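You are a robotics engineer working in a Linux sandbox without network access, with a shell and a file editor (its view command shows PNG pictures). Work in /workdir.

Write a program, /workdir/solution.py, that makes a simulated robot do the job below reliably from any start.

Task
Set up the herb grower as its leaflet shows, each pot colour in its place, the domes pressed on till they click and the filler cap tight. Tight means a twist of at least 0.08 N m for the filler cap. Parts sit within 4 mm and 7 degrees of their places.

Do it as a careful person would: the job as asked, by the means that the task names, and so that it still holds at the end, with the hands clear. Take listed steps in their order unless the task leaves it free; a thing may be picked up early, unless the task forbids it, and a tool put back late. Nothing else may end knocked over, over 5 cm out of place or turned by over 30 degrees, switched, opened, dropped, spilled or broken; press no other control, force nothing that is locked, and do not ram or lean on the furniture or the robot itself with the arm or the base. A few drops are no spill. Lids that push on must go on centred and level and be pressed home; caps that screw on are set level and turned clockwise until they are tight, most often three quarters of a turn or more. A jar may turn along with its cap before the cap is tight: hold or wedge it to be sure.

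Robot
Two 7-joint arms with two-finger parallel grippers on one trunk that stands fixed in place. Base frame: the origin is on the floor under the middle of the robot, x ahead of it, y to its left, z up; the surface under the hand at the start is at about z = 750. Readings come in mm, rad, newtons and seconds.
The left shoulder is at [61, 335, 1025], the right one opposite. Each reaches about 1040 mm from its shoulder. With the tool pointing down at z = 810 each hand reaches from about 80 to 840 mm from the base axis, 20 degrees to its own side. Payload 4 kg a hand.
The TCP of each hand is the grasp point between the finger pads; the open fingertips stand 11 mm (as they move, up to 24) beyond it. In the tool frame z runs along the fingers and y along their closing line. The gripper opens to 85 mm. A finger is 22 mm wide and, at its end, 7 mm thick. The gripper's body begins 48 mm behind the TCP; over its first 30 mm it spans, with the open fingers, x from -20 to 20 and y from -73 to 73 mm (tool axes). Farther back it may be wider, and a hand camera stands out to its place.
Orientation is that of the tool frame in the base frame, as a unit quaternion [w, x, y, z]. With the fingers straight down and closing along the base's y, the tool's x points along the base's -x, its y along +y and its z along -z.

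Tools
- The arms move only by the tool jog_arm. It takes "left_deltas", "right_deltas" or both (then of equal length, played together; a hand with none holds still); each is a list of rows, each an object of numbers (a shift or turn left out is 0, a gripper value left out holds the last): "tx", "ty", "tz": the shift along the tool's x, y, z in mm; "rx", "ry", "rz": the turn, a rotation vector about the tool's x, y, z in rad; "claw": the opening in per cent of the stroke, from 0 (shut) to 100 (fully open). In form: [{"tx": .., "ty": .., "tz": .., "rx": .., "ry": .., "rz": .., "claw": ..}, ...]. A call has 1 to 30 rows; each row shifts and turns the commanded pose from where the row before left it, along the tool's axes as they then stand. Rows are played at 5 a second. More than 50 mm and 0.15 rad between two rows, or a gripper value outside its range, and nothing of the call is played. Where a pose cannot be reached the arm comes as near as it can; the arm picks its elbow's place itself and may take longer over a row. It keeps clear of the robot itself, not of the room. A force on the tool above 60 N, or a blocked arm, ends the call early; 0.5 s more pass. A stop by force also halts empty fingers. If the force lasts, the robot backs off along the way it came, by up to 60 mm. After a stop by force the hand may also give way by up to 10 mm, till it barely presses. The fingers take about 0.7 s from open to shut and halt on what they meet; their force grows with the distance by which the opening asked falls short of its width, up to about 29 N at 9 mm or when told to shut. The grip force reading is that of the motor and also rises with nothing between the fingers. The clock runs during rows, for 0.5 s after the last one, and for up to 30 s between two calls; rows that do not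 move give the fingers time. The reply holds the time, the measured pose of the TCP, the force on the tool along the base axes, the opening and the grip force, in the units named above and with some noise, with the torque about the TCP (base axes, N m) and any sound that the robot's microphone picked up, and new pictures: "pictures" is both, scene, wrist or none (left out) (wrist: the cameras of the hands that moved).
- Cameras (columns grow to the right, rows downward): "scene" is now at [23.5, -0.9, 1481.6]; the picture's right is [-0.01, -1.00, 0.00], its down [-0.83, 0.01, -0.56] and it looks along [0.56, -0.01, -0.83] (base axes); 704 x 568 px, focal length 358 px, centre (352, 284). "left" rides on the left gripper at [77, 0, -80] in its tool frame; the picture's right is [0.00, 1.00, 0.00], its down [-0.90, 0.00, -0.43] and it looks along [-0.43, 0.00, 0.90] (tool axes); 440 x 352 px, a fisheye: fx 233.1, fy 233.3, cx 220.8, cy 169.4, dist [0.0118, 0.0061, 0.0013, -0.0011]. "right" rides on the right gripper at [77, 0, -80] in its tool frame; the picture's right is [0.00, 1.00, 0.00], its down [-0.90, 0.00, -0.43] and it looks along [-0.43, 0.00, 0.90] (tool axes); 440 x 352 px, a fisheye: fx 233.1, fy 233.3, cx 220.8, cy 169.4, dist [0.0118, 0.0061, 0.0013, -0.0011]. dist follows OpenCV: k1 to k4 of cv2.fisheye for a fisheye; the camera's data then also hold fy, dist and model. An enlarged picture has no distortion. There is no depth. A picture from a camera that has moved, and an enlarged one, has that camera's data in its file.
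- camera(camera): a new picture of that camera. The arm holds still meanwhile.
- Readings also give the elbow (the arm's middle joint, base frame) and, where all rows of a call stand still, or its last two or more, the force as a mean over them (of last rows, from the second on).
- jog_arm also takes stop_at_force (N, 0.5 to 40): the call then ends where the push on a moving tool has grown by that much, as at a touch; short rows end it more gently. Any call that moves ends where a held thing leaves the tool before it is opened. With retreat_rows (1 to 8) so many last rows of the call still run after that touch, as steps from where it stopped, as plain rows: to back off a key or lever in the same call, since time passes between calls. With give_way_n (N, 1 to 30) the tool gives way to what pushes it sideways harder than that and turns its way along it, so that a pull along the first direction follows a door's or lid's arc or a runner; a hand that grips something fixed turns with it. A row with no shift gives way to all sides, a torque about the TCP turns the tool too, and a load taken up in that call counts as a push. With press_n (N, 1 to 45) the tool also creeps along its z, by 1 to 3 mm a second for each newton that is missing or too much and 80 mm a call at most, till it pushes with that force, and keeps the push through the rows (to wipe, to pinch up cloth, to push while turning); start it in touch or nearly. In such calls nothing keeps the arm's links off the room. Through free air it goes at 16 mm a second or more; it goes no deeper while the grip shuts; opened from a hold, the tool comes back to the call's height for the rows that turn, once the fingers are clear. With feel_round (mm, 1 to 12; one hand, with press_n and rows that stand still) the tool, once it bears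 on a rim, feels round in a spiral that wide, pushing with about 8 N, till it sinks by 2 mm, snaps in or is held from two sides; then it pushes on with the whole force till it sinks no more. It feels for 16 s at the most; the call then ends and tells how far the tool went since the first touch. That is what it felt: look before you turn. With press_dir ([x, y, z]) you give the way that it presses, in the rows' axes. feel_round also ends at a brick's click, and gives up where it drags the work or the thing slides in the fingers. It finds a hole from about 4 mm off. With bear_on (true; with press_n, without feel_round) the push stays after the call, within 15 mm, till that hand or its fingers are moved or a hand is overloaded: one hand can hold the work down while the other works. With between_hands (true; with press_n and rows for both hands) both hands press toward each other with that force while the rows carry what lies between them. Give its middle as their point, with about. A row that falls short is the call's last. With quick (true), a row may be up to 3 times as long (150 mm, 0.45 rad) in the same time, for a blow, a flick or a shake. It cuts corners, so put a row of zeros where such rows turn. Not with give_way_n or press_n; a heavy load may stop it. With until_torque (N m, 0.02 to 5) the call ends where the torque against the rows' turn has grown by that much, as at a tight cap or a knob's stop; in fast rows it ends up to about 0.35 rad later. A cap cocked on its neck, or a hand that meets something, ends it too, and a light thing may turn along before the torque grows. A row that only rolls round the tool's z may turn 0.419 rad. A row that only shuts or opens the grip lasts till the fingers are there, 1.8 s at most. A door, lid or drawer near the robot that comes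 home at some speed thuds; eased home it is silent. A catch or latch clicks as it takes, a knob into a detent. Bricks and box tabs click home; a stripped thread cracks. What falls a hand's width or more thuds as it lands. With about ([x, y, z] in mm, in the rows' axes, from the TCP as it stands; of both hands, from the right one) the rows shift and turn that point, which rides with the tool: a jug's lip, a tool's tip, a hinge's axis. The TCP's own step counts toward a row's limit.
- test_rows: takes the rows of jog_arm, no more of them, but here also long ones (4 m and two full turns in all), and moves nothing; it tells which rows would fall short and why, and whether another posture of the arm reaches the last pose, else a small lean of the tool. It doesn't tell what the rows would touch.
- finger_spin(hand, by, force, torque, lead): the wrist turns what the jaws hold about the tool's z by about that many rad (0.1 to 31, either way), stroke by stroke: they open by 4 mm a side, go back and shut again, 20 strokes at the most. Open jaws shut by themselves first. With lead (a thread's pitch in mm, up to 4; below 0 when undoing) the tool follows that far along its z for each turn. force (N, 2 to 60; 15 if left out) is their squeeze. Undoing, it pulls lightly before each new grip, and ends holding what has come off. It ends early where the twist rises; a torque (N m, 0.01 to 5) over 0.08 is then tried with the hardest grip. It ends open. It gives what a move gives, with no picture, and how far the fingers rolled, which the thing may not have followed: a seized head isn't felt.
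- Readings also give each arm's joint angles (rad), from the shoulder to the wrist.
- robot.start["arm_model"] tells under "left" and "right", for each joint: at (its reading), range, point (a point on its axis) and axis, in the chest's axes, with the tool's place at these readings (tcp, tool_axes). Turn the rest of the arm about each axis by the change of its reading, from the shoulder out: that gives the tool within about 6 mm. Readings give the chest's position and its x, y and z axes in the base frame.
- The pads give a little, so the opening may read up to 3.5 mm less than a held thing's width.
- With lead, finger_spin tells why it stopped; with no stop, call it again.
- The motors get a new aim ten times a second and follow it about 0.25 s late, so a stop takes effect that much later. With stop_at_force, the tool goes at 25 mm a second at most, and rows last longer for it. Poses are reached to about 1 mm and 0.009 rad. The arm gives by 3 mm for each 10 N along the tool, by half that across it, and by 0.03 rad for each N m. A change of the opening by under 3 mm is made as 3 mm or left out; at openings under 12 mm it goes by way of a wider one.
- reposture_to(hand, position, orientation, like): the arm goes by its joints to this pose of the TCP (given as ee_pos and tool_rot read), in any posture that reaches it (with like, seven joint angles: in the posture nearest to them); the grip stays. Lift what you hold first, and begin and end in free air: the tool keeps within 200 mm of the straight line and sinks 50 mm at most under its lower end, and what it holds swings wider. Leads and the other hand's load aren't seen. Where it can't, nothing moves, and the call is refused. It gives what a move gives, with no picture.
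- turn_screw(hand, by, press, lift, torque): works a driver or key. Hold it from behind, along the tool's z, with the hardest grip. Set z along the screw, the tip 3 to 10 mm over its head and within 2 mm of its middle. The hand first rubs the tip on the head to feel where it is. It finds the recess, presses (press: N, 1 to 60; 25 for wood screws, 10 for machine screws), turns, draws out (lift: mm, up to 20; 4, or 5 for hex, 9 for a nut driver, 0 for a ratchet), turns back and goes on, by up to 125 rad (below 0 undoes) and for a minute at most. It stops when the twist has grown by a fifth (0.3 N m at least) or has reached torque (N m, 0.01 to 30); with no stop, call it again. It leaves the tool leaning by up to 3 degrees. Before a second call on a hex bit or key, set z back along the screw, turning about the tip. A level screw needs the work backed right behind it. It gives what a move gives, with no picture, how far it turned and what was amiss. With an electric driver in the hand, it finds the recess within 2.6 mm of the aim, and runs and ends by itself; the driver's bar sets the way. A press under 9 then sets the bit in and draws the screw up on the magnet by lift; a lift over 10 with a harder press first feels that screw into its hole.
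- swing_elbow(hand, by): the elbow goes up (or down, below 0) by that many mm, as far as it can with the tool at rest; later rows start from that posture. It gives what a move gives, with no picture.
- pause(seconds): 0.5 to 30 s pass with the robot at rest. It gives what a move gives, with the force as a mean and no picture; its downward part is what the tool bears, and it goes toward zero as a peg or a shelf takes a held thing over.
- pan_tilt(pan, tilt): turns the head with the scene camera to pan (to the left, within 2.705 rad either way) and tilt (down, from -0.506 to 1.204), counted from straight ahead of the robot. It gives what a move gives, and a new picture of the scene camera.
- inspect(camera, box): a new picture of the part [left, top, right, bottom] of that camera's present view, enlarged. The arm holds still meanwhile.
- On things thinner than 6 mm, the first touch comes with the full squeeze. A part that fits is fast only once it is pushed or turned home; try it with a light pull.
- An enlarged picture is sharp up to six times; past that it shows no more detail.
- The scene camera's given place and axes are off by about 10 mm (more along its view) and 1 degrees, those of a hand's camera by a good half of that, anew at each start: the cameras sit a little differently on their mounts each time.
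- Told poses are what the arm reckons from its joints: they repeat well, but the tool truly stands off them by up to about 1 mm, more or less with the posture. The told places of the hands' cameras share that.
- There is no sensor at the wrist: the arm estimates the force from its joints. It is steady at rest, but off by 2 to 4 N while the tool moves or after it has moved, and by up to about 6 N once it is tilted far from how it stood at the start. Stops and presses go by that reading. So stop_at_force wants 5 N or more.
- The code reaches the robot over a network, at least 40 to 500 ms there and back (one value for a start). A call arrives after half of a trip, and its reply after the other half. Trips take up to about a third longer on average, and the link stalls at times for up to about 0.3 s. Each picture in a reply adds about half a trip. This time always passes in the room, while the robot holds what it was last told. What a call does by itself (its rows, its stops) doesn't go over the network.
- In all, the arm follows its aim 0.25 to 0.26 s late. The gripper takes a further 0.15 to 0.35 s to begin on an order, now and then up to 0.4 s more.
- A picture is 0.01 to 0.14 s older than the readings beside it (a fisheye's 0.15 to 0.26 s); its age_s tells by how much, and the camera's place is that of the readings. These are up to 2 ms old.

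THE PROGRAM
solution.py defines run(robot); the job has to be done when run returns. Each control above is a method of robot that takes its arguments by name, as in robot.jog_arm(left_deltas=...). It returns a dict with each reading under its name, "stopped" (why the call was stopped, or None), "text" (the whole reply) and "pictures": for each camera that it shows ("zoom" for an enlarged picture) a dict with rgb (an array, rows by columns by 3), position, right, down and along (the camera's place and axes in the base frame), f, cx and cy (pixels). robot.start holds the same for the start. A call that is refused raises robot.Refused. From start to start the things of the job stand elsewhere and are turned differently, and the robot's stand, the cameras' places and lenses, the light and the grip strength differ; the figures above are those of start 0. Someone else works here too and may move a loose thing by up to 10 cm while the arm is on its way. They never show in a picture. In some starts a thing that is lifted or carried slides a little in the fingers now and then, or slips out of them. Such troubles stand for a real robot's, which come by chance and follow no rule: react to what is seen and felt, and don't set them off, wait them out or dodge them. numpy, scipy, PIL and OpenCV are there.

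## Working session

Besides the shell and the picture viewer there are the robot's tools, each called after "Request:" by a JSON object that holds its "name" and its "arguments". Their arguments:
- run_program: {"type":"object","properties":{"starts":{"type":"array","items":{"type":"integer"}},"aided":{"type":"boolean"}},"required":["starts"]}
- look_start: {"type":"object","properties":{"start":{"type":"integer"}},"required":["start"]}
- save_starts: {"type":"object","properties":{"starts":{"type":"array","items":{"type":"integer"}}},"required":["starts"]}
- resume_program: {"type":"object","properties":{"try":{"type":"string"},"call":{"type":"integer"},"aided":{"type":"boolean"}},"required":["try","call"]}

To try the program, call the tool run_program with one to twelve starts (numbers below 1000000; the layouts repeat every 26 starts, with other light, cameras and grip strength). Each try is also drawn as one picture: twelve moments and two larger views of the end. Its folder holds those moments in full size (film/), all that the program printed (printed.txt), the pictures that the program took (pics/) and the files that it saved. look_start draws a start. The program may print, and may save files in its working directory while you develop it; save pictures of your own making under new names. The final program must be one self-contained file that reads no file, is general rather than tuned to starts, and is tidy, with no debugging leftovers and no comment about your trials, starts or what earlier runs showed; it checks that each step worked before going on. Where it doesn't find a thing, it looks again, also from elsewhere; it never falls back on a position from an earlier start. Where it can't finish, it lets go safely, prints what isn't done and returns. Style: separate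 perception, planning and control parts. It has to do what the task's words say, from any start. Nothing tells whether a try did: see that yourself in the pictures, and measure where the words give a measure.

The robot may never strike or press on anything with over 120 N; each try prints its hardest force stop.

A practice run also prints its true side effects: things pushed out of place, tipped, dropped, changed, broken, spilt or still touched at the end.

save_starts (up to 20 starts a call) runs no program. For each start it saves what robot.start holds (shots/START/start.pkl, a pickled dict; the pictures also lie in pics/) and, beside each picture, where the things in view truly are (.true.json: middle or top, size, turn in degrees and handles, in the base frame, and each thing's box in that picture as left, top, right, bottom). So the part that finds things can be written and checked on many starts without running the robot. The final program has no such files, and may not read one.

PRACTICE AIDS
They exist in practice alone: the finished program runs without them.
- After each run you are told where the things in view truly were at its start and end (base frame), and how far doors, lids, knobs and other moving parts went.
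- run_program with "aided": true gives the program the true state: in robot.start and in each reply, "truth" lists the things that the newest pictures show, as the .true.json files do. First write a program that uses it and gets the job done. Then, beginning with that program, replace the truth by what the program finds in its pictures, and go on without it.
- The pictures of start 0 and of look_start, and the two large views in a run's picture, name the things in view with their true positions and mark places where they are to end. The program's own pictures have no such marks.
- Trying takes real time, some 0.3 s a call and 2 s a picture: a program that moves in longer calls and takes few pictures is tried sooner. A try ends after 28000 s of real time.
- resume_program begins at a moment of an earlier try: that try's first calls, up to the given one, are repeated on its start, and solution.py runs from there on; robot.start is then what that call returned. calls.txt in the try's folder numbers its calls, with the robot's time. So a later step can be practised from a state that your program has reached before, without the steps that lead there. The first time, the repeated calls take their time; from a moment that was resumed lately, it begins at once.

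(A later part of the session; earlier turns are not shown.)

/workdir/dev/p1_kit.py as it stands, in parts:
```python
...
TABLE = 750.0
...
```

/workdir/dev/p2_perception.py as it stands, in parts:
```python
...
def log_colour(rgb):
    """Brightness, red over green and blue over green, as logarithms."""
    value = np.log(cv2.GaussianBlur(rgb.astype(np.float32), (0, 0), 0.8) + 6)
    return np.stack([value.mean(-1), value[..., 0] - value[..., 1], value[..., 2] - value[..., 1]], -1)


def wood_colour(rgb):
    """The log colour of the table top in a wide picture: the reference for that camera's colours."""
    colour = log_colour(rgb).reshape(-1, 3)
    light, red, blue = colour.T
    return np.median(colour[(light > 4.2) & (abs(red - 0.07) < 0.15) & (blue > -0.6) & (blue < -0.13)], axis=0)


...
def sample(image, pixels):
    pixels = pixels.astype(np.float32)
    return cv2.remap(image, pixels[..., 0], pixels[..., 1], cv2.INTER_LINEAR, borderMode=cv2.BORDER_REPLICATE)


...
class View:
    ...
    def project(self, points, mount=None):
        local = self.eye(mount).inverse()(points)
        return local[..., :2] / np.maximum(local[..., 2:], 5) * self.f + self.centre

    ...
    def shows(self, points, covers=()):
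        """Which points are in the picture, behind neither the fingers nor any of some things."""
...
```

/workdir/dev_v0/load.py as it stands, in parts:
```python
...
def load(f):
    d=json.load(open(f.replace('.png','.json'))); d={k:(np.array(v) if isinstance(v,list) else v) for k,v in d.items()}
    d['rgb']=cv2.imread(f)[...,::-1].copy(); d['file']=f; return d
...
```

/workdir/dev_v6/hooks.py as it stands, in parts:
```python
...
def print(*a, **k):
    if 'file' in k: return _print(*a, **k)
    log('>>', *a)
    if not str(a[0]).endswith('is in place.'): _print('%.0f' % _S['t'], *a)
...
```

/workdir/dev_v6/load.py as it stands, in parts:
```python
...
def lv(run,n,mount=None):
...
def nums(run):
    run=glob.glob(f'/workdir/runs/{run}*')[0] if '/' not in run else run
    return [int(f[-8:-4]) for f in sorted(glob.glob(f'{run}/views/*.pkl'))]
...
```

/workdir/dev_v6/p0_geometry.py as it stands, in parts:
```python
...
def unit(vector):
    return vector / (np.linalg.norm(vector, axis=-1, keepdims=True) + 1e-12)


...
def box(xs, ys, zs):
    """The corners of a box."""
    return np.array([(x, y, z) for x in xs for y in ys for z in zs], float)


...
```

View /workdir/tmp/a.png

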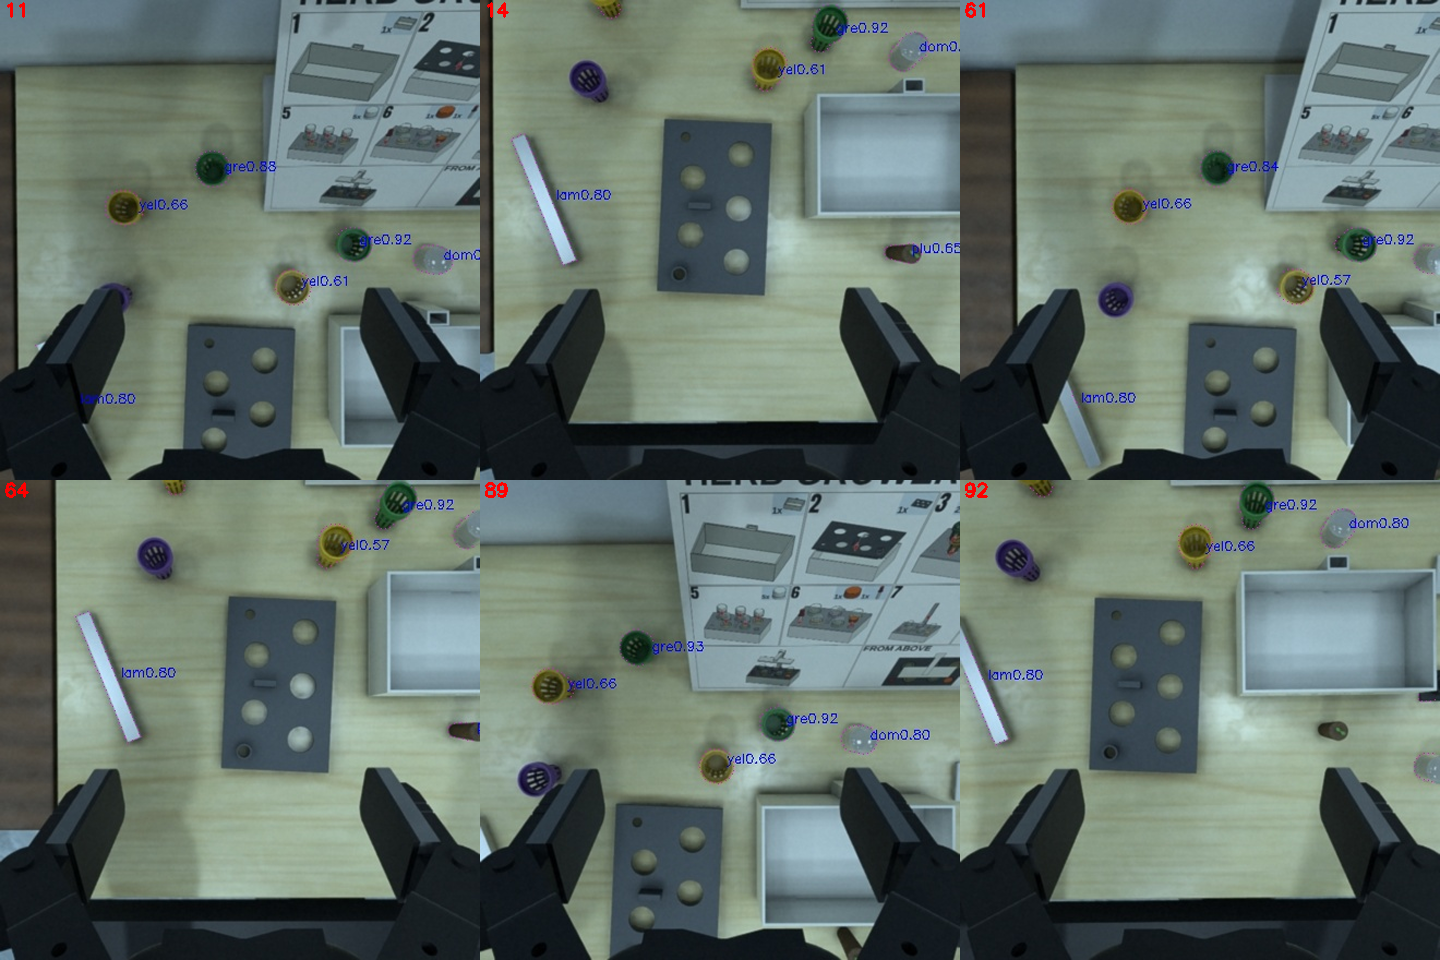

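```bash
cd /workdir; cat > t40.py <<'EOF'
exec(open('dev/load.py').read())
v=lv('021_start57',14)
print('wood',v.camera.wood, v.shape)
k=v.shape[0]/480
for name,(u,w) in dict(deck=(240,250),deck2=(265,180),purple=(108,66),purple2=(120,92),wood=(230,350),wood2=(120,300),wood3=(400,280),tank=(400,150),pole=(65,200),yel=(290,52),green=(350,10)).items():
    print(name, v.colour[int(w*k)-2:int(w*k)+3,int(u*k)-2:int(u*k)+3].mean((0,1)), v.raw[int(w*k),int(u*k)])
import os
for run in sorted(glob.glob('runs/0[12][0-9]_start*')):
    N=nums(run+'/') if False else [int(f[-8:-4]) for f in sorted(glob.glob(f'{run}/views/*.pkl'))]
    if len(N)<8 or N[0]>6: continue
    out=[]
    for ns in (N[:4],N[4:8]):
        V=[lv(run,n) for n in ns]
        C=np.vstack([v.colour[int(.05*v.shape[0]):int(.55*v.shape[0])].reshape(-1,3) for v in (V[0],V[3])])
        out.append('%s med %s'%(V[0].camera.wood, np.median(C,0)))
    print(run[5:],' | '.join(out))
EOF
python3 t40.py
```

```text
wood [ 4.33  0.07 -0.16] (440, 440)
deck [ 0.04 -0.27  0.29] [62 78 89]
deck2 [ 0.04 -0.28  0.29] [61 78 88]
purple [-0.51  0.15  0.99] [42 34 76]
purple2 [-0.24  0.07  0.72] [54 46 85]
wood [ 0.73 -0.19  0.03] [147 166 145]
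wood2 [-0.07 -0.17  0.  ] [66 74 60]
wood3 [ 0.79 -0.18  0.02] [159 179 155]
tank [ 0.85 -0.24  0.22] [150 178 189]
pole [ 1.06 -0.24  0.26] [183 218 241]
yel [-0.21 -0.03 -1.13] [78 72  8]
green [-0.67 -1.08 -0.43] [20 61 32]
010_start0 [ 4.9   0.02 -0.23] med [ 0.01 -0.    0.02] | [ 4.9   0.02 -0.23] med [-0.05 -0.    0.02]
010_start2 [ 5.12  0.13 -0.28] med [-0.08 -0.    0.01] | [ 5.12  0.13 -0.28] med [-0.07 -0.    0.01]
011_start0 [ 4.9   0.02 -0.23] med [ 0.01 -0.    0.02] | [ 4.9   0.02 -0.23] med [-0.05 -0.01  0.02]
011_start2 [ 5.12  0.13 -0.28] med [-0.08 -0.    0.01] | [ 5.12  0.13 -0.28] med [-0.07 -0.    0.01]
011_start3 [ 5.12  0.1  -0.31] med [-0.15  0.    0.  ] | [ 5.12  0.1  -0.31] med [-0.13 -0.    0.  ]
011_start4 [ 4.9   0.06 -0.25] med [-0.12  0.    0.  ] | [ 4.9   0.06 -0.25] med [-0.06 -0.    0.01]
015_start1 [ 5.11  0.05 -0.25] med [-0.17 -0.    0.02] | [ 5.38  0.06 -0.25] med [ 0.01 -0.02  0.02]
015_start21 [ 4.84  0.08 -0.24] med [-0.11 -0.    0.02] | [ 4.98  0.07 -0.23] med [-0.11 -0.    0.01]
015_start3 [ 5.12  0.1  -0.31] med [-0.15  0.    0.  ] | [ 5.    0.03 -0.23] med [-0.09 -0.    0.  ]
015_start9 [ 4.89  0.03 -0.22] med [-0.13 -0.    0.03] | [ 5.25  0.05 -0.23] med [-0.04 -0.    0.02]
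016_start46 [ 4.88  0.03 -0.17] med [-0.13 -0.01  0.03] | [ 4.95  0.01 -0.16] med [-0.07 -0.01  0.01]
016_start47 [ 5.09  0.06 -0.25] med [-0.24 -0.    0.02] | [ 5.13  0.03 -0.23] med [-0.06 -0.    0.02]
017_start46 [ 4.88  0.03 -0.17] med [-0.13 -0.01  0.03] | [ 4.95  0.01 -0.16] med [-0.07 -0.01  0.01]
017_start47 [ 5.09  0.06 -0.25] med [-0.24 -0.    0.02] | [ 5.13  0.03 -0.23] med [-0.06 -0.    0.02]
018_start32 [ 4.93  0.02 -0.22] med [-0.04 -0.    0.02] | [ 5.04  0.05 -0.24] med [-0.16 -0.    0.01]
018_start33 [ 4.94  0.05 -0.27] med [-0.08  0.    0.01] | [ 4.93  0.05 -0.27] med [-0.13 -0.    0.01]
018_start34 [ 4.87  0.04 -0.31] med [-0.13  0.    0.  ] | [ 4.86  0.05 -0.32] med [ 0.04 -0.    0.01]
018_start36 [ 4.78  0.07 -0.26] med [-0.07 -0.01  0.03] | [ 4.92  0.09 -0.27] med [-0.02 -0.    0.02]
018_start38 [ 5.17  0.03 -0.17] med [-0.02 -0.    0.03] | [ 5.02  0.03 -0.18] med [ 0.09 -0.    0.01]
018_start39 [ 5.03  0.02 -0.18] med [-0.12 -0.    0.03] | [ 4.96  0.02 -0.2 ] med [-0.04 -0.    0.01]
018_start40 [ 4.9   0.03 -0.24] med [ 0.   -0.    0.02] | [ 4.99  0.06 -0.26] med [ 0.06 -0.    0.02]
018_start43 [ 4.99  0.09 -0.31] med [-0.11  0.    0.  ] | [ 4.94  0.04 -0.27] med [-0.01 -0.    0.01]
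018_start45 [ 5.05  0.05 -0.24] med [-0.08 -0.    0.02] | [ 5.2   0.06 -0.23] med [-0.13 -0.    0.02]
018_start48 [ 5.07  0.08 -0.29] med [-0.15 -0.    0.01] | [ 5.04  0.08 -0.27] med [-0.02 -0.    0.01]
018_start49 [ 5.    0.04 -0.23] med [-0.04 -0.    0.02] | [ 5.11  0.07 -0.26] med [-0.14 -0.    0.  ]
018_start51 [ 4.97  0.01 -0.22] med [-0.02 -0.    0.01] | [ 5.    0.06 -0.22] med [ 0.03 -0.    0.01]
019_start26 [ 5.07  0.07 -0.27] med [-0.02 -0.    0.01] | [ 4.95  0.14 -0.28] med [ 0.06 -0.    0.01]
019_start27 [ 4.94  0.07 -0.28] med [-0.11 -0.    0.02] | [ 4.85  0.08 -0.29] med [-0.03 -0.01  0.01]
019_start28 [ 4.89  0.04 -0.24] med [ 0.17 -0.    0.02] | [ 5.09  0.06 -0.24] med [ 0.05 -0.    0.02]
019_start29 [ 5.08  0.05 -0.24] med [-0.12  0.   -0.  ] | [ 4.96  0.05 -0.23] med [-0.01 -0.    0.02]
019_start30 [ 4.94  0.05 -0.24] med [-0.1 -0.   0. ] | [ 4.94  0.05 -0.21] med [ 0.07 -0.01  0.02]
019_start31 [ 5.1   0.05 -0.24] med [-0.2  -0.    0.01] | [ 4.99  0.06 -0.25] med [ 0.   -0.01  0.02]
019_start35 [ 4.97  0.02 -0.22] med [-0.24 -0.    0.03] | [ 4.91  0.04 -0.24] med [-0.05 -0.01  0.02]
019_start37 [ 4.93  0.04 -0.3 ] med [-0.07 -0.    0.01] | [ 4.89  0.04 -0.26] med [-0.04 -0.    0.01]
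019_start41 [ 5.07  0.06 -0.23] med [-0.05 -0.    0.01] | [ 5.07  0.07 -0.21] med [ 0.06 -0.    0.02]
019_start42 [ 5.03  0.05 -0.23] med [-0.15 -0.    0.03] | [ 4.94  0.1  -0.26] med [-0.08 -0.    0.02]
019_start44 [ 5.03  0.1  -0.27] med [-0.11 -0.    0.02] | [ 4.92  0.02 -0.24] med [ 0.   -0.    0.01]
019_start50 [ 4.9   0.08 -0.31] med [-0.12  0.   -0.  ] | [ 4.91  0.06 -0.28] med [-0.04  0.    0.  ]
021_start52 [ 4.98  0.03 -0.27] med [-0.13  0.   -0.  ] | [ 5.03  0.07 -0.28] med [ 0.01 -0.    0.  ]
021_start53 [ 5.07  0.07 -0.31] med [-0.14 -0.    0.02] | [ 4.82  0.09 -0.33] med [-0.02 -0.    0.01]
021_start54 [ 4.9   0.05 -0.19] med [ 0.03 -0.    0.02] | [ 5.    0.04 -0.19] med [-0.06 -0.01  0.01]
021_start55 [ 5.07  0.05 -0.28] med [-0.02 -0.    0.01] | [ 5.02  0.01 -0.25] med [-0.09 -0.    0.01]
021_start56 [ 4.86  0.06 -0.25] med [ 0.03 -0.    0.02] | [ 4.79  0.05 -0.23] med [-0.01 -0.    0.01]
021_start57 [ 4.33  0.07 -0.16] med [ 0.55 -0.18  0.03] | [ 5.07  0.04 -0.23] med [-0.03 -0.    0.02]
021_start58 [ 5.05  0.05 -0.27] med [-0.13 -0.    0.01] | [ 5.02  0.1  -0.25] med [-0.02 -0.    0.02]
021_start59 [ 4.95  0.04 -0.23] med [-0.04  0.    0.01] | [ 5.05  0.06 -0.25] med [-0.11 -0.    0.  ]
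021_start60 [ 4.98  0.05 -0.27] med [-0.07  0.   -0.  ] | [ 4.87  0.04 -0.27] med [ 0.01 -0.    0.01]
021_start61 [ 5.12  0.09 -0.31] med [-0.15  0.    0.02] | [ 5.19  0.08 -0.29] med [-0.03 -0.    0.02]
021_start62 [ 5.19  0.02 -0.21] med [-0.08 -0.    0.02] | [ 5.08  0.07 -0.22] med [ 0.05 -0.    0.02]
021_start63 [ 5.03  0.02 -0.23] med [-0.03 -0.    0.01] | [ 5.19  0.05 -0.24] med [-0.09 -0.    0.01]
```

```bash
cd /workdir; ls shots | tr '\n' ' '; echo; for r in runs/01[89]_* runs/021_*; do awk -v r=$r '/== state/{on=($0~/pot deck/)} on&&/plan pot deck/{p=$0} on&&/fit .* tank q/{q=q" "$6} END{n=split(p,a,"->"); m=split(a[1],b," "); print r, a[2], q}' $r/log.txt; done | cut -c1-150; cat t28.py | head -30
```

```text
0 1 10 11 12 13 14 15 16 17 18 19 2 20 21 22 23 24 25 26 27 3 4 5 6 7 8 9 
runs/018_start32  seat [544.8 -40.  850.4] yaw 0 tilt -0  0.96
runs/018_start33  seat [545.4  10.1 850.3] yaw -180 tilt 0  0.99
runs/018_start34  seat [545.4  10.7 850.2] yaw 0 tilt -0  0.96
runs/018_start36  seat [643.4  10.2 851.2] yaw 0 tilt 5  1.00
runs/018_start38  seat [544.4 -40.4 850.4] yaw 0 tilt -0  0.96
runs/018_start39  seat [543.8  10.5 850.4] yaw 0 tilt 0  0.95
runs/018_start40  seat [545.5   9.9 850.5] yaw 0 tilt -0  0.91
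runs/018_start43  seat [544.9   9.8 850.3] yaw 0 tilt 0  1.00
runs/018_start45  seat [594.1 -39.4 851.2] yaw 0 tilt 5  1.00
runs/018_start48  seat [593.9 -40.  851.2] yaw 0 tilt 5  0.96
runs/018_start49  seat [545.1  10.2 850.3] yaw 0 tilt -0  0.98
runs/018_start51  seat [545.2 -39.8 850.3] yaw -0 tilt 0  1.00
runs/019_start26  seat [545.3 -40.7 850.4] yaw 0 tilt 0  0.94 0.96
runs/019_start27  seat [544.5  10.3 850.4] yaw 0 tilt 0  0.89 0.96
runs/019_start28  seat [544.7 -89.9 850.3] yaw -0 tilt 0  0.92 0.92
runs/019_start29  seat [545.4 -40.5 850.4] yaw -0 tilt -0  0.99 0.99
runs/019_start30  seat [545.4 -90.2 850.4] yaw -0 tilt -0  1.00 1.00
runs/019_start31  seat [544.9 -90.2 850.3] yaw 0 tilt -0  0.98 0.98
runs/019_start35  seat [ 542.9 -140.1  851.9] yaw -0 tilt 10  0.99 0.99
runs/019_start37  seat [544.8  10.2 850.3] yaw 0 tilt 0  1.00 1.00
runs/019_start41  seat [545.   60.2 850.4] yaw 0 tilt -0  0.96 0.99
runs/019_start42  seat [595.   10.  850.3] yaw -180 tilt -0  0.93 1.00
runs/019_start44  seat [545.5   9.7 850.3] yaw -180 tilt 0  0.90 0.98
runs/019_start50  seat [544.8  10.  850.3] yaw -0 tilt -0  0.99 0.99
runs/021_start52  seat [544.9 -40.  850.3] yaw 0 tilt 0  0.94 0.98
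runs/021_start53  seat [545.8  10.8 850.4] yaw 0 tilt 0  0.97 1.00
runs/021_start54  seat [544.8 -89.7 850.3] yaw 0 tilt 0  0.97 0.97
runs/021_start55  seat [544.4 -39.7 850.3] yaw -0 tilt 0  0.92 0.97
runs/021_start56  seat [545.3 -90.4 850.3] yaw -0 tilt 0  0.99 1.00
runs/021_start57  seat [547.9 -89.8 851.8] yaw 0 tilt -10  0.05 0.05
runs/021_start58  seat [544.9 -40.1 850.5] yaw 0 tilt 0  0.99 1.00
runs/021_start59  seat [544.7  10.2 850.4] yaw -180 tilt -0  0.87 0.98
runs/021_start60  seat [545.2   9.7 850.3] yaw 0 tilt 0  0.97 0.97
runs/021_start61  
runs/021_start62  seat [644.4   9.9 851.3] yaw -0 tilt 5  0.86 0.86
runs/021_start63  seat [545.   10.5 850.3] yaw -0 tilt 0  0.94 1.00
exec(open('dev/load.py').read())
import re,multiprocessing as mp
def do(run):
    out=[]; rng=np.random.default_rng(1)
    for n in nums(run):
        d=pickle.load(open(f'{run}/views/{n:04d}.pkl','rb'))
        if not d['load'] or not d['built']: continue
        R=d['built'][0][2]
        if abs(R@R.T-np.eye(3)).max()>1e-3: break
        v=lv(run,n); seats=leaflet()
        for s,t in zip(seats,v.built): s.part=t
        seat=seats[len(v.built)]
        if seat.mouth is None: continue
        c=seat.carrier; covers=[v.load]+[t for t in v.built[2:] if t is not c and t.kind is not PLUG]
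        yaws = np.arange(-1, 1.1, 0.5) * DEG if seat.kind is DECK else (0.0,)
        res=[]
        for sh in (0,12,30):
            a=rng.uniform(0,7); P=c.pose.shifted(np.array([np.cos(a),np.sin(a),0])*sh)
            pose,q=seek(v,Thing(seat.mouth,P),4,.5,yaws,covers)
            p2,q2=fit([v],Thing(seat.mouth,pose),(1.5,1.5,1.5,0,0,0),1.0,covers=covers)
            res+=[q,q2,length(pose.p-c.pose.p),(p2.p-pose.p)[2]]
        out.append((run[-11:],n,seat.kind.name.split()[-1],*res))
    return out
if __name__=='__main__':
    runs=sorted(glob.glob('/workdir/runs/01[5-8]_*'))
    runs=[r for r in runs if glob.glob(r+'/views/*')]
    with mp.Pool(2) as p: O=sum(p.map(do,runs),[])
    pickle.dump(O,open('tmp/mouth.pkl','wb'))
    for name in ('deck','pot','plug','dome','cap','float','pole'):
        A=np.array([o[3:] for o in O if o[2]==name],float); P=lambda a,p:np.percentile(a,p) if len(a) else ''
```

Request:
{"name": "save_starts", "arguments": {"starts": [500,501,502,503,504,505,506,507,508,509,510,511,512,513,514,515,516,517,518,519]}}

```text
shots/500: start.pkl, pics/000_scene.true.json, pics/000_right.true.json, pics/000_left.true.json
shots/501: start.pkl, pics/000_scene.true.json, pics/000_right.true.json, pics/000_left.true.json
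shots/502: start.pkl, pics/000_scene.true.json, pics/000_right.true.json, pics/000_left.true.json
shots/503: start.pkl, pics/000_scene.true.json, pics/000_right.true.json, pics/000_left.true.json
shots/504: start.pkl, pics/000_scene.true.json, pics/000_right.true.json, pics/000_left.true.json
shots/505: start.pkl, pics/000_scene.true.json, pics/000_right.true.json, pics/000_left.true.json
shots/506: start.pkl, pics/000_scene.true.json, pics/000_right.true.json, pics/000_left.true.json
shots/507: start.pkl, pics/000_scene.true.json, pics/000_right.true.json, pics/000_left.true.json
shots/508: start.pkl, pics/000_scene.true.json, pics/000_right.true.json, pics/000_left.true.json
shots/509: start.pkl, pics/000_scene.true.json, pics/000_right.true.json, pics/000_left.true.json
shots/510: start.pkl, pics/000_scene.true.json, pics/000_right.true.json, pics/000_left.true.json
shots/511: start.pkl, pics/000_scene.true.json, pics/000_right.true.json, pics/000_left.true.json
shots/512: start.pkl, pics/000_scene.true.json, pics/000_right.true.json, pics/000_left.true.json
shots/513: start.pkl, pics/000_scene.true.json, pics/000_right.true.json, pics/000_left.true.json
shots/514: start.pkl, pics/000_scene.true.json, pics/000_right.true.json, pics/000_left.true.json
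shots/515: start.pkl, pics/000_scene.true.json, pics/000_right.true.json, pics/000_left.true.json
shots/516: start.pkl, pics/000_scene.true.json, pics/000_right.true.json, pics/000_left.true.json
shots/517: start.pkl, pics/000_scene.true.json, pics/000_right.true.json, pics/000_left.true.json
shots/518: start.pkl, pics/000_scene.true.json, pics/000_right.true.json, pics/000_left.true.json
shots/519: start.pkl, pics/000_scene.true.json, pics/000_right.true.json, pics/000_left.true.json
```

Request:
{"name": "save_starts", "arguments": {"starts": [520,521,522,523,524,525,526,527,528,529,530,531,532,533,534,535,536,537,538,539]}}

```text
shots/520: start.pkl, pics/000_scene.true.json, pics/000_right.true.json, pics/000_left.true.json
shots/521: start.pkl, pics/000_scene.true.json, pics/000_right.true.json, pics/000_left.true.json
shots/522: start.pkl, pics/000_scene.true.json, pics/000_right.true.json, pics/000_left.true.json
shots/523: start.pkl, pics/000_scene.true.json, pics/000_right.true.json, pics/000_left.true.json
shots/524: start.pkl, pics/000_scene.true.json, pics/000_right.true.json, pics/000_left.true.json
shots/525: start.pkl, pics/000_scene.true.json, pics/000_right.true.json, pics/000_left.true.json
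shots/526: start.pkl, pics/000_scene.true.json, pics/000_right.true.json, pics/000_left.true.json
shots/527: start.pkl, pics/000_scene.true.json, pics/000_right.true.json, pics/000_left.true.json
shots/528: start.pkl, pics/000_scene.true.json, pics/000_right.true.json, pics/000_left.true.json
shots/529: start.pkl, pics/000_scene.true.json, pics/000_right.true.json, pics/000_left.true.json
shots/530: start.pkl, pics/000_scene.true.json, pics/000_right.true.json, pics/000_left.true.json
shots/531: start.pkl, pics/000_scene.true.json, pics/000_right.true.json, pics/000_left.true.json
shots/532: start.pkl, pics/000_scene.true.json, pics/000_right.true.json, pics/000_left.true.json
shots/533: start.pkl, pics/000_scene.true.json, pics/000_right.true.json, pics/000_left.true.json
shots/534: start.pkl, pics/000_scene.true.json, pics/000_right.true.json, pics/000_left.true.json
shots/535: start.pkl, pics/000_scene.true.json, pics/000_right.true.json, pics/000_left.true.json
shots/536: start.pkl, pics/000_scene.true.json, pics/000_right.true.json, pics/000_left.true.json
shots/537: start.pkl, pics/000_scene.true.json, pics/000_right.true.json, pics/000_left.true.json
shots/538: start.pkl, pics/000_scene.true.json, pics/000_right.true.json, pics/000_left.true.json
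shots/539: start.pkl, pics/000_scene.true.json, pics/000_right.true.json, pics/000_left.true.json
```

Request:
{"name": "save_starts", "arguments": {"starts": [540,541,542,543,544,545,546,547,548,549,550,551,552,553,554,555,556,557,558,559]}}

```text
shots/540: start.pkl, pics/000_scene.true.json, pics/000_right.true.json, pics/000_left.true.json
shots/541: start.pkl, pics/000_scene.true.json, pics/000_right.true.json, pics/000_left.true.json
shots/542: start.pkl, pics/000_scene.true.json, pics/000_right.true.json, pics/000_left.true.json
shots/543: start.pkl, pics/000_scene.true.json, pics/000_right.true.json, pics/000_left.true.json
shots/544: start.pkl, pics/000_scene.true.json, pics/000_right.true.json, pics/000_left.true.json
shots/545: start.pkl, pics/000_scene.true.json, pics/000_right.true.json, pics/000_left.true.json
shots/546: start.pkl, pics/000_scene.true.json, pics/000_right.true.json, pics/000_left.true.json
shots/547: start.pkl, pics/000_scene.true.json, pics/000_right.true.json, pics/000_left.true.json
shots/548: start.pkl, pics/000_scene.true.json, pics/000_right.true.json, pics/000_left.true.json
shots/549: start.pkl, pics/000_scene.true.json, pics/000_right.true.json, pics/000_left.true.json
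shots/550: start.pkl, pics/000_scene.true.json, pics/000_right.true.json, pics/000_left.true.json
shots/551: start.pkl, pics/000_scene.true.json, pics/000_right.true.json, pics/000_left.true.json
shots/552: start.pkl, pics/000_scene.true.json, pics/000_right.true.json, pics/000_left.true.json
shots/553: start.pkl, pics/000_scene.true.json, pics/000_right.true.json, pics/000_left.true.json
shots/554: start.pkl, pics/000_scene.true.json, pics/000_right.true.json, pics/000_left.true.json
shots/555: start.pkl, pics/000_scene.true.json, pics/000_right.true.json, pics/000_left.true.json
shots/556: start.pkl, pics/000_scene.true.json, pics/000_right.true.json, pics/000_left.true.json
shots/557: start.pkl, pics/000_scene.true.json, pics/000_right.true.json, pics/000_left.true.json
shots/558: start.pkl, pics/000_scene.true.json, pics/000_right.true.json, pics/000_left.true.json
shots/559: start.pkl, pics/000_scene.true.json, pics/000_right.true.json, pics/000_left.true.json
```

```bash
cd /workdir; cat > t41.py <<'EOF'
exec(open('dev/load.py').read())
rows=[]
for d in sorted(glob.glob('shots/*'),key=lambda s:int(s[6:])):
    S=pickle.load(open(d+'/start.pkl','rb'))
    for name in ('left','right'):
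        P=S['pictures'][name]; R=np.array([P['right'],P['down'],P['along']]).T
        pts=box(np.arange(380,760,8),np.arange(-450,451,8),(750,))
        loc=(pts-P['position'])@R; ang=np.arctan2(np.linalg.norm(loc[:,:2],axis=1),loc[:,2])
        px=unit(loc[:,:2])*ang[:,None]*P['f']+(P['cx'],P['cy'])
        ok=(px[:,0]>0)&(px[:,0]<439)&(px[:,1]>0)&(px[:,1]<230)&(ang<.8)
        C=log_colour(P['rgb'])[px[ok,1].astype(int),px[ok,0].astype(int)]
        C=C[C[:,0]>np.median(C[:,0])-.4]
        g=cv2.GaussianBlur(P['rgb'].astype(np.float32),(0,0),.6)
        lap=abs(cv2.Laplacian(P['rgb'][...,1].astype(np.float32),cv2.CV_32F))
        rows.append((int(d[6:]),name=='left',*np.median(C,0),*wood_colour(P['rgb']),np.median(lap),np.percentile(lap,99.5),(P['rgb']>250).mean()))
A=np.array(rows)
for i,n in enumerate('light red blue light0 red0 blue0 grain sharp sat'.split()):
    a=A[:,2+i]; o=np.argsort(a)
    print(n,np.percentile(a,[5,50,95]),'low',[(int(A[k,0]),'rl'[int(A[k,1])],round(a[k],2)) for k in o[:4]],'high',[(int(A[k,0]),'rl'[int(A[k,1])],round(a[k],2)) for k in o[-4:]])
EOF
python3 t41.py | sed 's/np.float64//g'
```

```text
light [4.84 4.99 5.2 ] low [(18, 'r', (4.72)), (553, 'l', (4.75)), (24, 'l', (4.75)), (534, 'l', (4.78))] high [(551, 'r', (5.27)), (536, 'r', (5.27)), (533, 'r', (5.29)), (1, 'r', (5.38))]
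red [-0.    0.05  0.09] low [(516, 'l', (-0.03)), (538, 'l', (-0.03)), (514, 'l', (-0.03)), (535, 'r', (-0.03))] high [(534, 'l', (0.1)), (26, 'r', (0.12)), (2, 'l', (0.12)), (556, 'r', (0.17))]
blue [-0.28 -0.22 -0.15] low [(556, 'r', (-0.31)), (3, 'l', (-0.3)), (539, 'l', (-0.3)), (539, 'r', (-0.3))] high [(19, 'l', (-0.13)), (538, 'l', (-0.13)), (514, 'l', (-0.12)), (506, 'r', (-0.11))]
light0 [4.85 5.   5.19] low [(18, 'r', (4.72)), (24, 'l', (4.77)), (534, 'l', (4.8)), (553, 'l', (4.81))] high [(551, 'r', (5.28)), (536, 'r', (5.29)), (533, 'r', (5.29)), (1, 'r', (5.38))]
red0 [0.   0.05 0.1 ] low [(535, 'r', (-0.03)), (516, 'l', (-0.03)), (538, 'l', (-0.02)), (514, 'l', (-0.02))] high [(534, 'l', (0.11)), (2, 'l', (0.13)), (26, 'r', (0.14)), (556, 'r', (0.17))]
blue0 [-0.3  -0.24 -0.18] low [(539, 'r', (-0.32)), (539, 'l', (-0.31)), (17, 'r', (-0.31)), (556, 'r', (-0.31))] high [(514, 'l', (-0.16)), (538, 'l', (-0.16)), (19, 'l', (-0.16)), (506, 'r', (-0.15))]
grain [2. 3. 6.] low [(3, 'r', (2.0)), (9, 'l', (2.0)), (23, 'r', (2.0)), (19, 'l', (2.0))] high [(549, 'r', (6.0)), (547, 'r', (6.0)), (536, 'r', (6.0)), (553, 'r', (6.0))]
sharp [ 31.    60.5  128.25] low [(521, 'l', (25.0)), (24, 'l', (26.0)), (3, 'r', (27.0)), (13, 'l', (29.0))] high [(18, 'l', (138.0)), (513, 'r', (139.0)), (500, 'r', (140.0)), (551, 'r', (146.0))]
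sat [0. 0. 0.] low [(0, 'l', (0.0)), (0, 'r', (0.0)), (3, 'r', (0.0)), (4, 'l', (0.0))] high [(551, 'r', (0.01)), (533, 'r', (0.03)), (536, 'r', (0.03)), (1, 'r', (0.16))]
```

```bash
cd /workdir; cat > t42.py <<'EOF'
exec(open('dev/load.py').read())
def wc(views):
    spots = box(np.arange(380, 780, 6), np.arange(-450, 451, 6), (TABLE,))
    C=np.vstack([sample(v.colour+v.camera.wood, v.project(spots[v.shows(spots)])[None])[0] for v in views])
    m=np.median(C,0); m0=m
    m=np.median(C[(C[:,2]<m[2]+0.05)&(C[:,0]>m[0]-0.4)],0)
    return m0,m
D=[]
for run in sorted(glob.glob('runs/0[12][0-9]_start*')):
    N=[int(f[-8:-4]) for f in sorted(glob.glob(f'{run}/views/*.pkl'))]
    if len(N)<8 or N[0]>6 or run<'runs/015': continue
    for ns in (N[:4],N[4:8]):
        V=[lv(run,n) for n in ns]
        m0,m=wc(V); D.append(np.r_[m0-V[0].camera.wood,m-V[0].camera.wood])
        if abs(D[-1][3:]*[.2,1,1]).max()>.025: print(run,V[0].camera.wood,D[-1])
print(np.percentile(D,[5,25,50,75,95],axis=0).round(3).tolist())
EOF
python3 t42.py
```

```text
runs/016_start47 [ 5.09  0.06 -0.25] [-0.17 -0.    0.02 -0.13  0.   -0.01]
runs/017_start47 [ 5.09  0.06 -0.25] [-0.17 -0.    0.02 -0.13  0.   -0.01]
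runs/018_start33 [ 4.93  0.05 -0.27] [-0.12 -0.    0.01 -0.13  0.   -0.01]
runs/018_start45 [ 5.2   0.06 -0.23] [-0.14 -0.    0.01 -0.13  0.   -0.01]
runs/018_start49 [ 5.11  0.07 -0.26] [-0.14 -0.    0.   -0.14  0.   -0.02]
runs/019_start28 [ 4.89  0.04 -0.24] [ 0.15 -0.    0.01  0.15  0.   -0.  ]
runs/021_start57 [ 4.33  0.07 -0.16] [ 0.59 -0.18  0.02  0.6  -0.18  0.01]
[[-0.142, -0.007, 0.004, -0.125, -0.0, -0.016], [-0.087, -0.005, 0.009, -0.069, 0.002, -0.012], [-0.05, -0.004, 0.013, -0.023, 0.003, -0.01], [-0.002, -0.002, 0.017, 0.011, 0.004, -0.006], [0.061, -0.001, 0.023, 0.067, 0.006, -0.002]]
```

```bash
cd /workdir; for r in 021_start52 021_start59 021_start62; do n=$(awk '/== state/{on=($0~/pot deck/)} on&&/fit .* tank q/{print $3; exit}' runs/$r/log.txt); echo $r $n; grep "#$((n-1)) " runs/$r/log.txt | cut -c1-100; cp runs/$r/ov/$(printf %04d $n).jpg tmp/$r.jpg; done; python3 -c "
import cv2,numpy as np
I=[cv2.resize(cv2.imread('tmp/021_start%d.jpg'%s),(480,480)) for s in (52,59,62)]
cv2.imwrite('tmp/a.png',np.hstack(I))"
```

```text
021_start52 59
 102.9   #58 jog_ l 19  [501.2 -39.7 883.1] yaw 0 tilt -0 F [0.7, 0.7, -1.0] g 10.1 q [ 0.7  0.8  0.
021_start59 59
 109.7   #58 jog_ l 28  [588.7   9.6 884.3] yaw 180 tilt -0 F [-1.9, -0.3, -2.0] g 9.9 q [ 0.3  1.  
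021_start62 59
 110.5   #58 jog_ l 19  [599.3  10.1 883.1] yaw -0 tilt 5 F [0.7, -0.5, -3.3] g 10.0 q [ 0.6  0.8 -0
```

View /workdir/tmp/a.png

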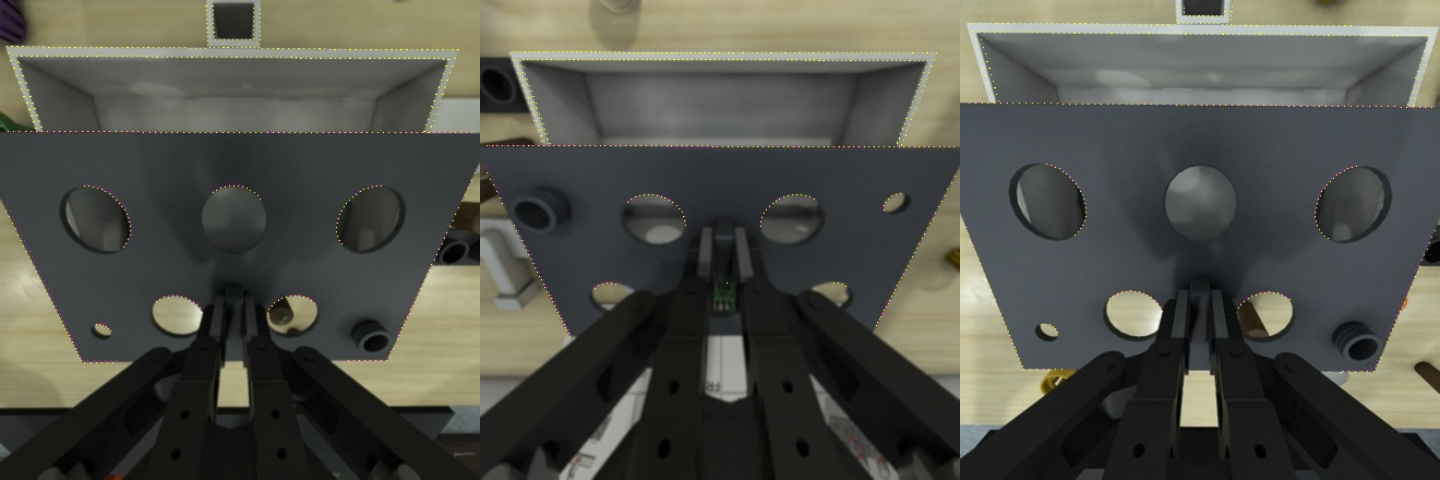

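```bash
cd /workdir; awk '$1>=215 && $1<=275' runs/021_start57/log.txt | grep "#1[0-2][0-9]" | cut -c1-330; grep -c "fall short" runs/01[89]*/log.txt runs/021*/log.txt | tr '\n' ' ' | sed 's/runs\///g; s/\/log.txt//g'; grep -h "does not reach" runs/01[5-9]*/log.txt runs/02*/log.txt | cut -c1-120
```

```text
 215.6   #106 jog_ r 9  [ 430.8  -79.5 1149.1] yaw -0 tilt 25 F [-1.8, -0.1, 0.2] g 85.1 q [ 0.3  0.1 -0.6  1.5  0.4  1.3 -0.9]  
 230.1   #109 jog_ r 16  [500.6  50.  979. ] yaw -93 tilt -10 F [1.0, 0.7, 0.2] g 85.1 q [ 0.5  0.6 -0.3  1.2  0.1  1.2 -2.4]  
 235.1   #112 jog_ r 7  [505.8 178.8 821.1] yaw -93 tilt -10 F [0.6, 1.4, 0.1] g 36.5 q [ 0.7  1.  -0.3  1.   0.1  1.  -2.5]  
 238.4   #114 jog_ r 8 {'stop_at_force': 7} [507.6 177.9 790.1] yaw -92 tilt -10 F [-0.2, 2.0, 0.2] g 36.5 q [ 0.7  1.  -0.3  1.   0.2  1.  -2.5]  
 240.2   #115 jog_ r 1  [507.7 177.9 790.6] yaw -92 tilt -10 F [0.0, 2.1, 0.1] g 10.1 q [ 0.7  1.  -0.3  1.   0.2  1.  -2.5]  
 240.2   #116 test_rows right hand would fall short: row 1, 2, 3, 4, 5, 6 (row 1: joint 4 at its end (1 is at the shoulder); short by 22.0 mm and 0.0 rad; another posture of the arm reaches the last pose)
 245.3   #118 jog_ r 15  [ 507.7  177.8 1059.3] yaw -92 tilt -10 F [0.4, -0.1, -2.7] g 10.1 q [ 0.7  0.9 -0.3  0.4  0.1  1.7 -2.5]  
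 251.8   #119 repo r 0 {'position': [480.0, -90.16, 1080.0]} [ 479.7  -90.  1079.6] yaw 0 tilt -10 F [-0.1, 0.9, -3.5] g 10.1 q [ 0.2  0.6 -0.6  1.   0.2  1.7 -0.7]  
 255.7   #121 jog_ r 12  [504.1 -90.6 885. ] yaw 0 tilt -10 F [0.6, 1.5, -1.9] g 10.1 q [ 0.2  0.8 -0.5  1.3  0.2  1.3 -0.7]  
 255.7   #123 test_rows right hand would fall short: row 12, 13, 14, 15, 16 (row 12: joint 6 at its end (1 is at the shoulder); short by 18.0 mm and 0.105 rad; another posture of the arm reaches the last pose)
 260.8   #125 jog_ r 10  [ 503.7  -90.2 1059.8] yaw 0 tilt -10 F [0.3, 0.2, -2.1] g 10.1 q [ 0.2  0.6 -0.5  1.   0.2  1.7 -0.6]  
 266.9   #126 repo r 0 {'position': [480.0, -50.0, 1080.0]} [ 480.4  -50.1 1080. ] yaw -92 tilt -10 F [-0.3, 1.0, -3.2] g 10.1 q [ 0.1  0.5 -0.7  1.2  0.2  1.4 -2.3]  
 266.9   #127 test_rows right hand would fall short: row 11, 12, 13 (row 11: joint 4, 6 at its end (1 is at the shoulder); short by 5.0 mm and 0.0 rad; another posture of the arm reaches the last pose)
 273.8   #129 jog_ r 24  [ 418.6 -520.1 1081.6] yaw 0 tilt 10 F [0.5, 1.8, -2.7] g 10.1 q [-1.3  0.2 -0.9  1.6  0.1  1.2  0.4]  
018_start32:0 018_start33:0 018_start34:0 018_start36:0 018_start38:0 018_start39:0 018_start40:0 018_start43:1 018_start45:0 018_start48:0 018_start49:0 018_start51:0 019_start26:0 019_start27:0 019_start28:0 019_start29:0 019_start30:0 019_start31:0 019_start35:0 019_start37:0 019_start41:0 019_start42:0 019_start44:0 019_start50:0 021_start52:1 021_start53:0 021_start54:1 021_start55:0 021_start56:0 021_start57:4 021_start58:0 021_start59:0 021_start60:0 021_start61:2 021_start62:0 021_start63:0  132.7 >> Trouble: the left arm does not reach [ 646.  -44. 1089.].
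 702.8 >> Starting this step anew: the right arm does not reach [ 640. -664.  827.].
1009.8 >> Giving up: the right arm does not reach [ 635. -653.  825.].
 266.9 >> Starting this step anew: the right arm does not reach [507. 180. 805.].
  80.3 >> Giving up: the left arm does not reach [ 569. -145.  949.].
```

```bash
cd /workdir; for r in runs/020_* runs/021_*; do awk -v r=$r '/== state/{on=($0~/before lamp [0-9]/)} on&&/fit .* lamp pole q/{q=q" ["$3"]"$7} END{if(q)print r, q}' $r/log.txt; done | cut -c1-200; grep -h "Putting\|Starting\|Giving\|Looking again\|not where\|missed\|in the way\|Trying" runs/021_start5[2468]/log.txt | cut -c1-150
```

```text
runs/020_start29  [623]0.70 [623]0.70
runs/021_start52  [734]0.91 [734]0.94 [741]0.76 [741]0.73 [748]0.85 [748]0.88
runs/021_start54  [768]0.00 [768]0.00 [801]0.91 [801]0.88
runs/021_start56  [788]0.97 [788]0.94
runs/021_start58  [566]0.86 [566]0.91
 423.1 >> Looking again: the dome left the fingers.
 592.1 >> Starting this step anew: no grasp on a dome is free.
 727.8 >> Starting this step anew: no grasp on a dome is free.
 880.0 >> Looking again: the dome left the fingers.
1126.0 >> Looking again: the level float left the fingers.
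 247.4 >> Looking again: the green pot left the fingers.
 343.1 >> Looking again: the plug left the fingers.
 621.8 >> Looking again: the dome left the fingers.
 678.8 >> Starting this step anew: no grasp on a dome is free.
 763.0 >> Starting this step anew: no grasp on a dome is free.
1113.4 >> Looking again: the level float left the fingers.
1252.8 >> Putting the lamp back: the place for the lamp is not where it was.
 209.5 >> Looking again: the yellow pot left the fingers.
 382.0 >> Looking again: the plug left the fingers.
 709.0 >> The fingers missed the dome.
 744.2 >> Looking again: the dome left the fingers.
 768.1 >> Starting this step anew: no grasp on a dome is free.
 822.7 >> Starting this step anew: no grasp on a dome is free.
1133.2 >> Looking again: the level float left the fingers.
 453.1 >> Looking again: the dome left the fingers.
 799.3 >> Looking again: the level float left the fingers.
 893.4 >> Looking again: the lamp pole left the fingers.
```

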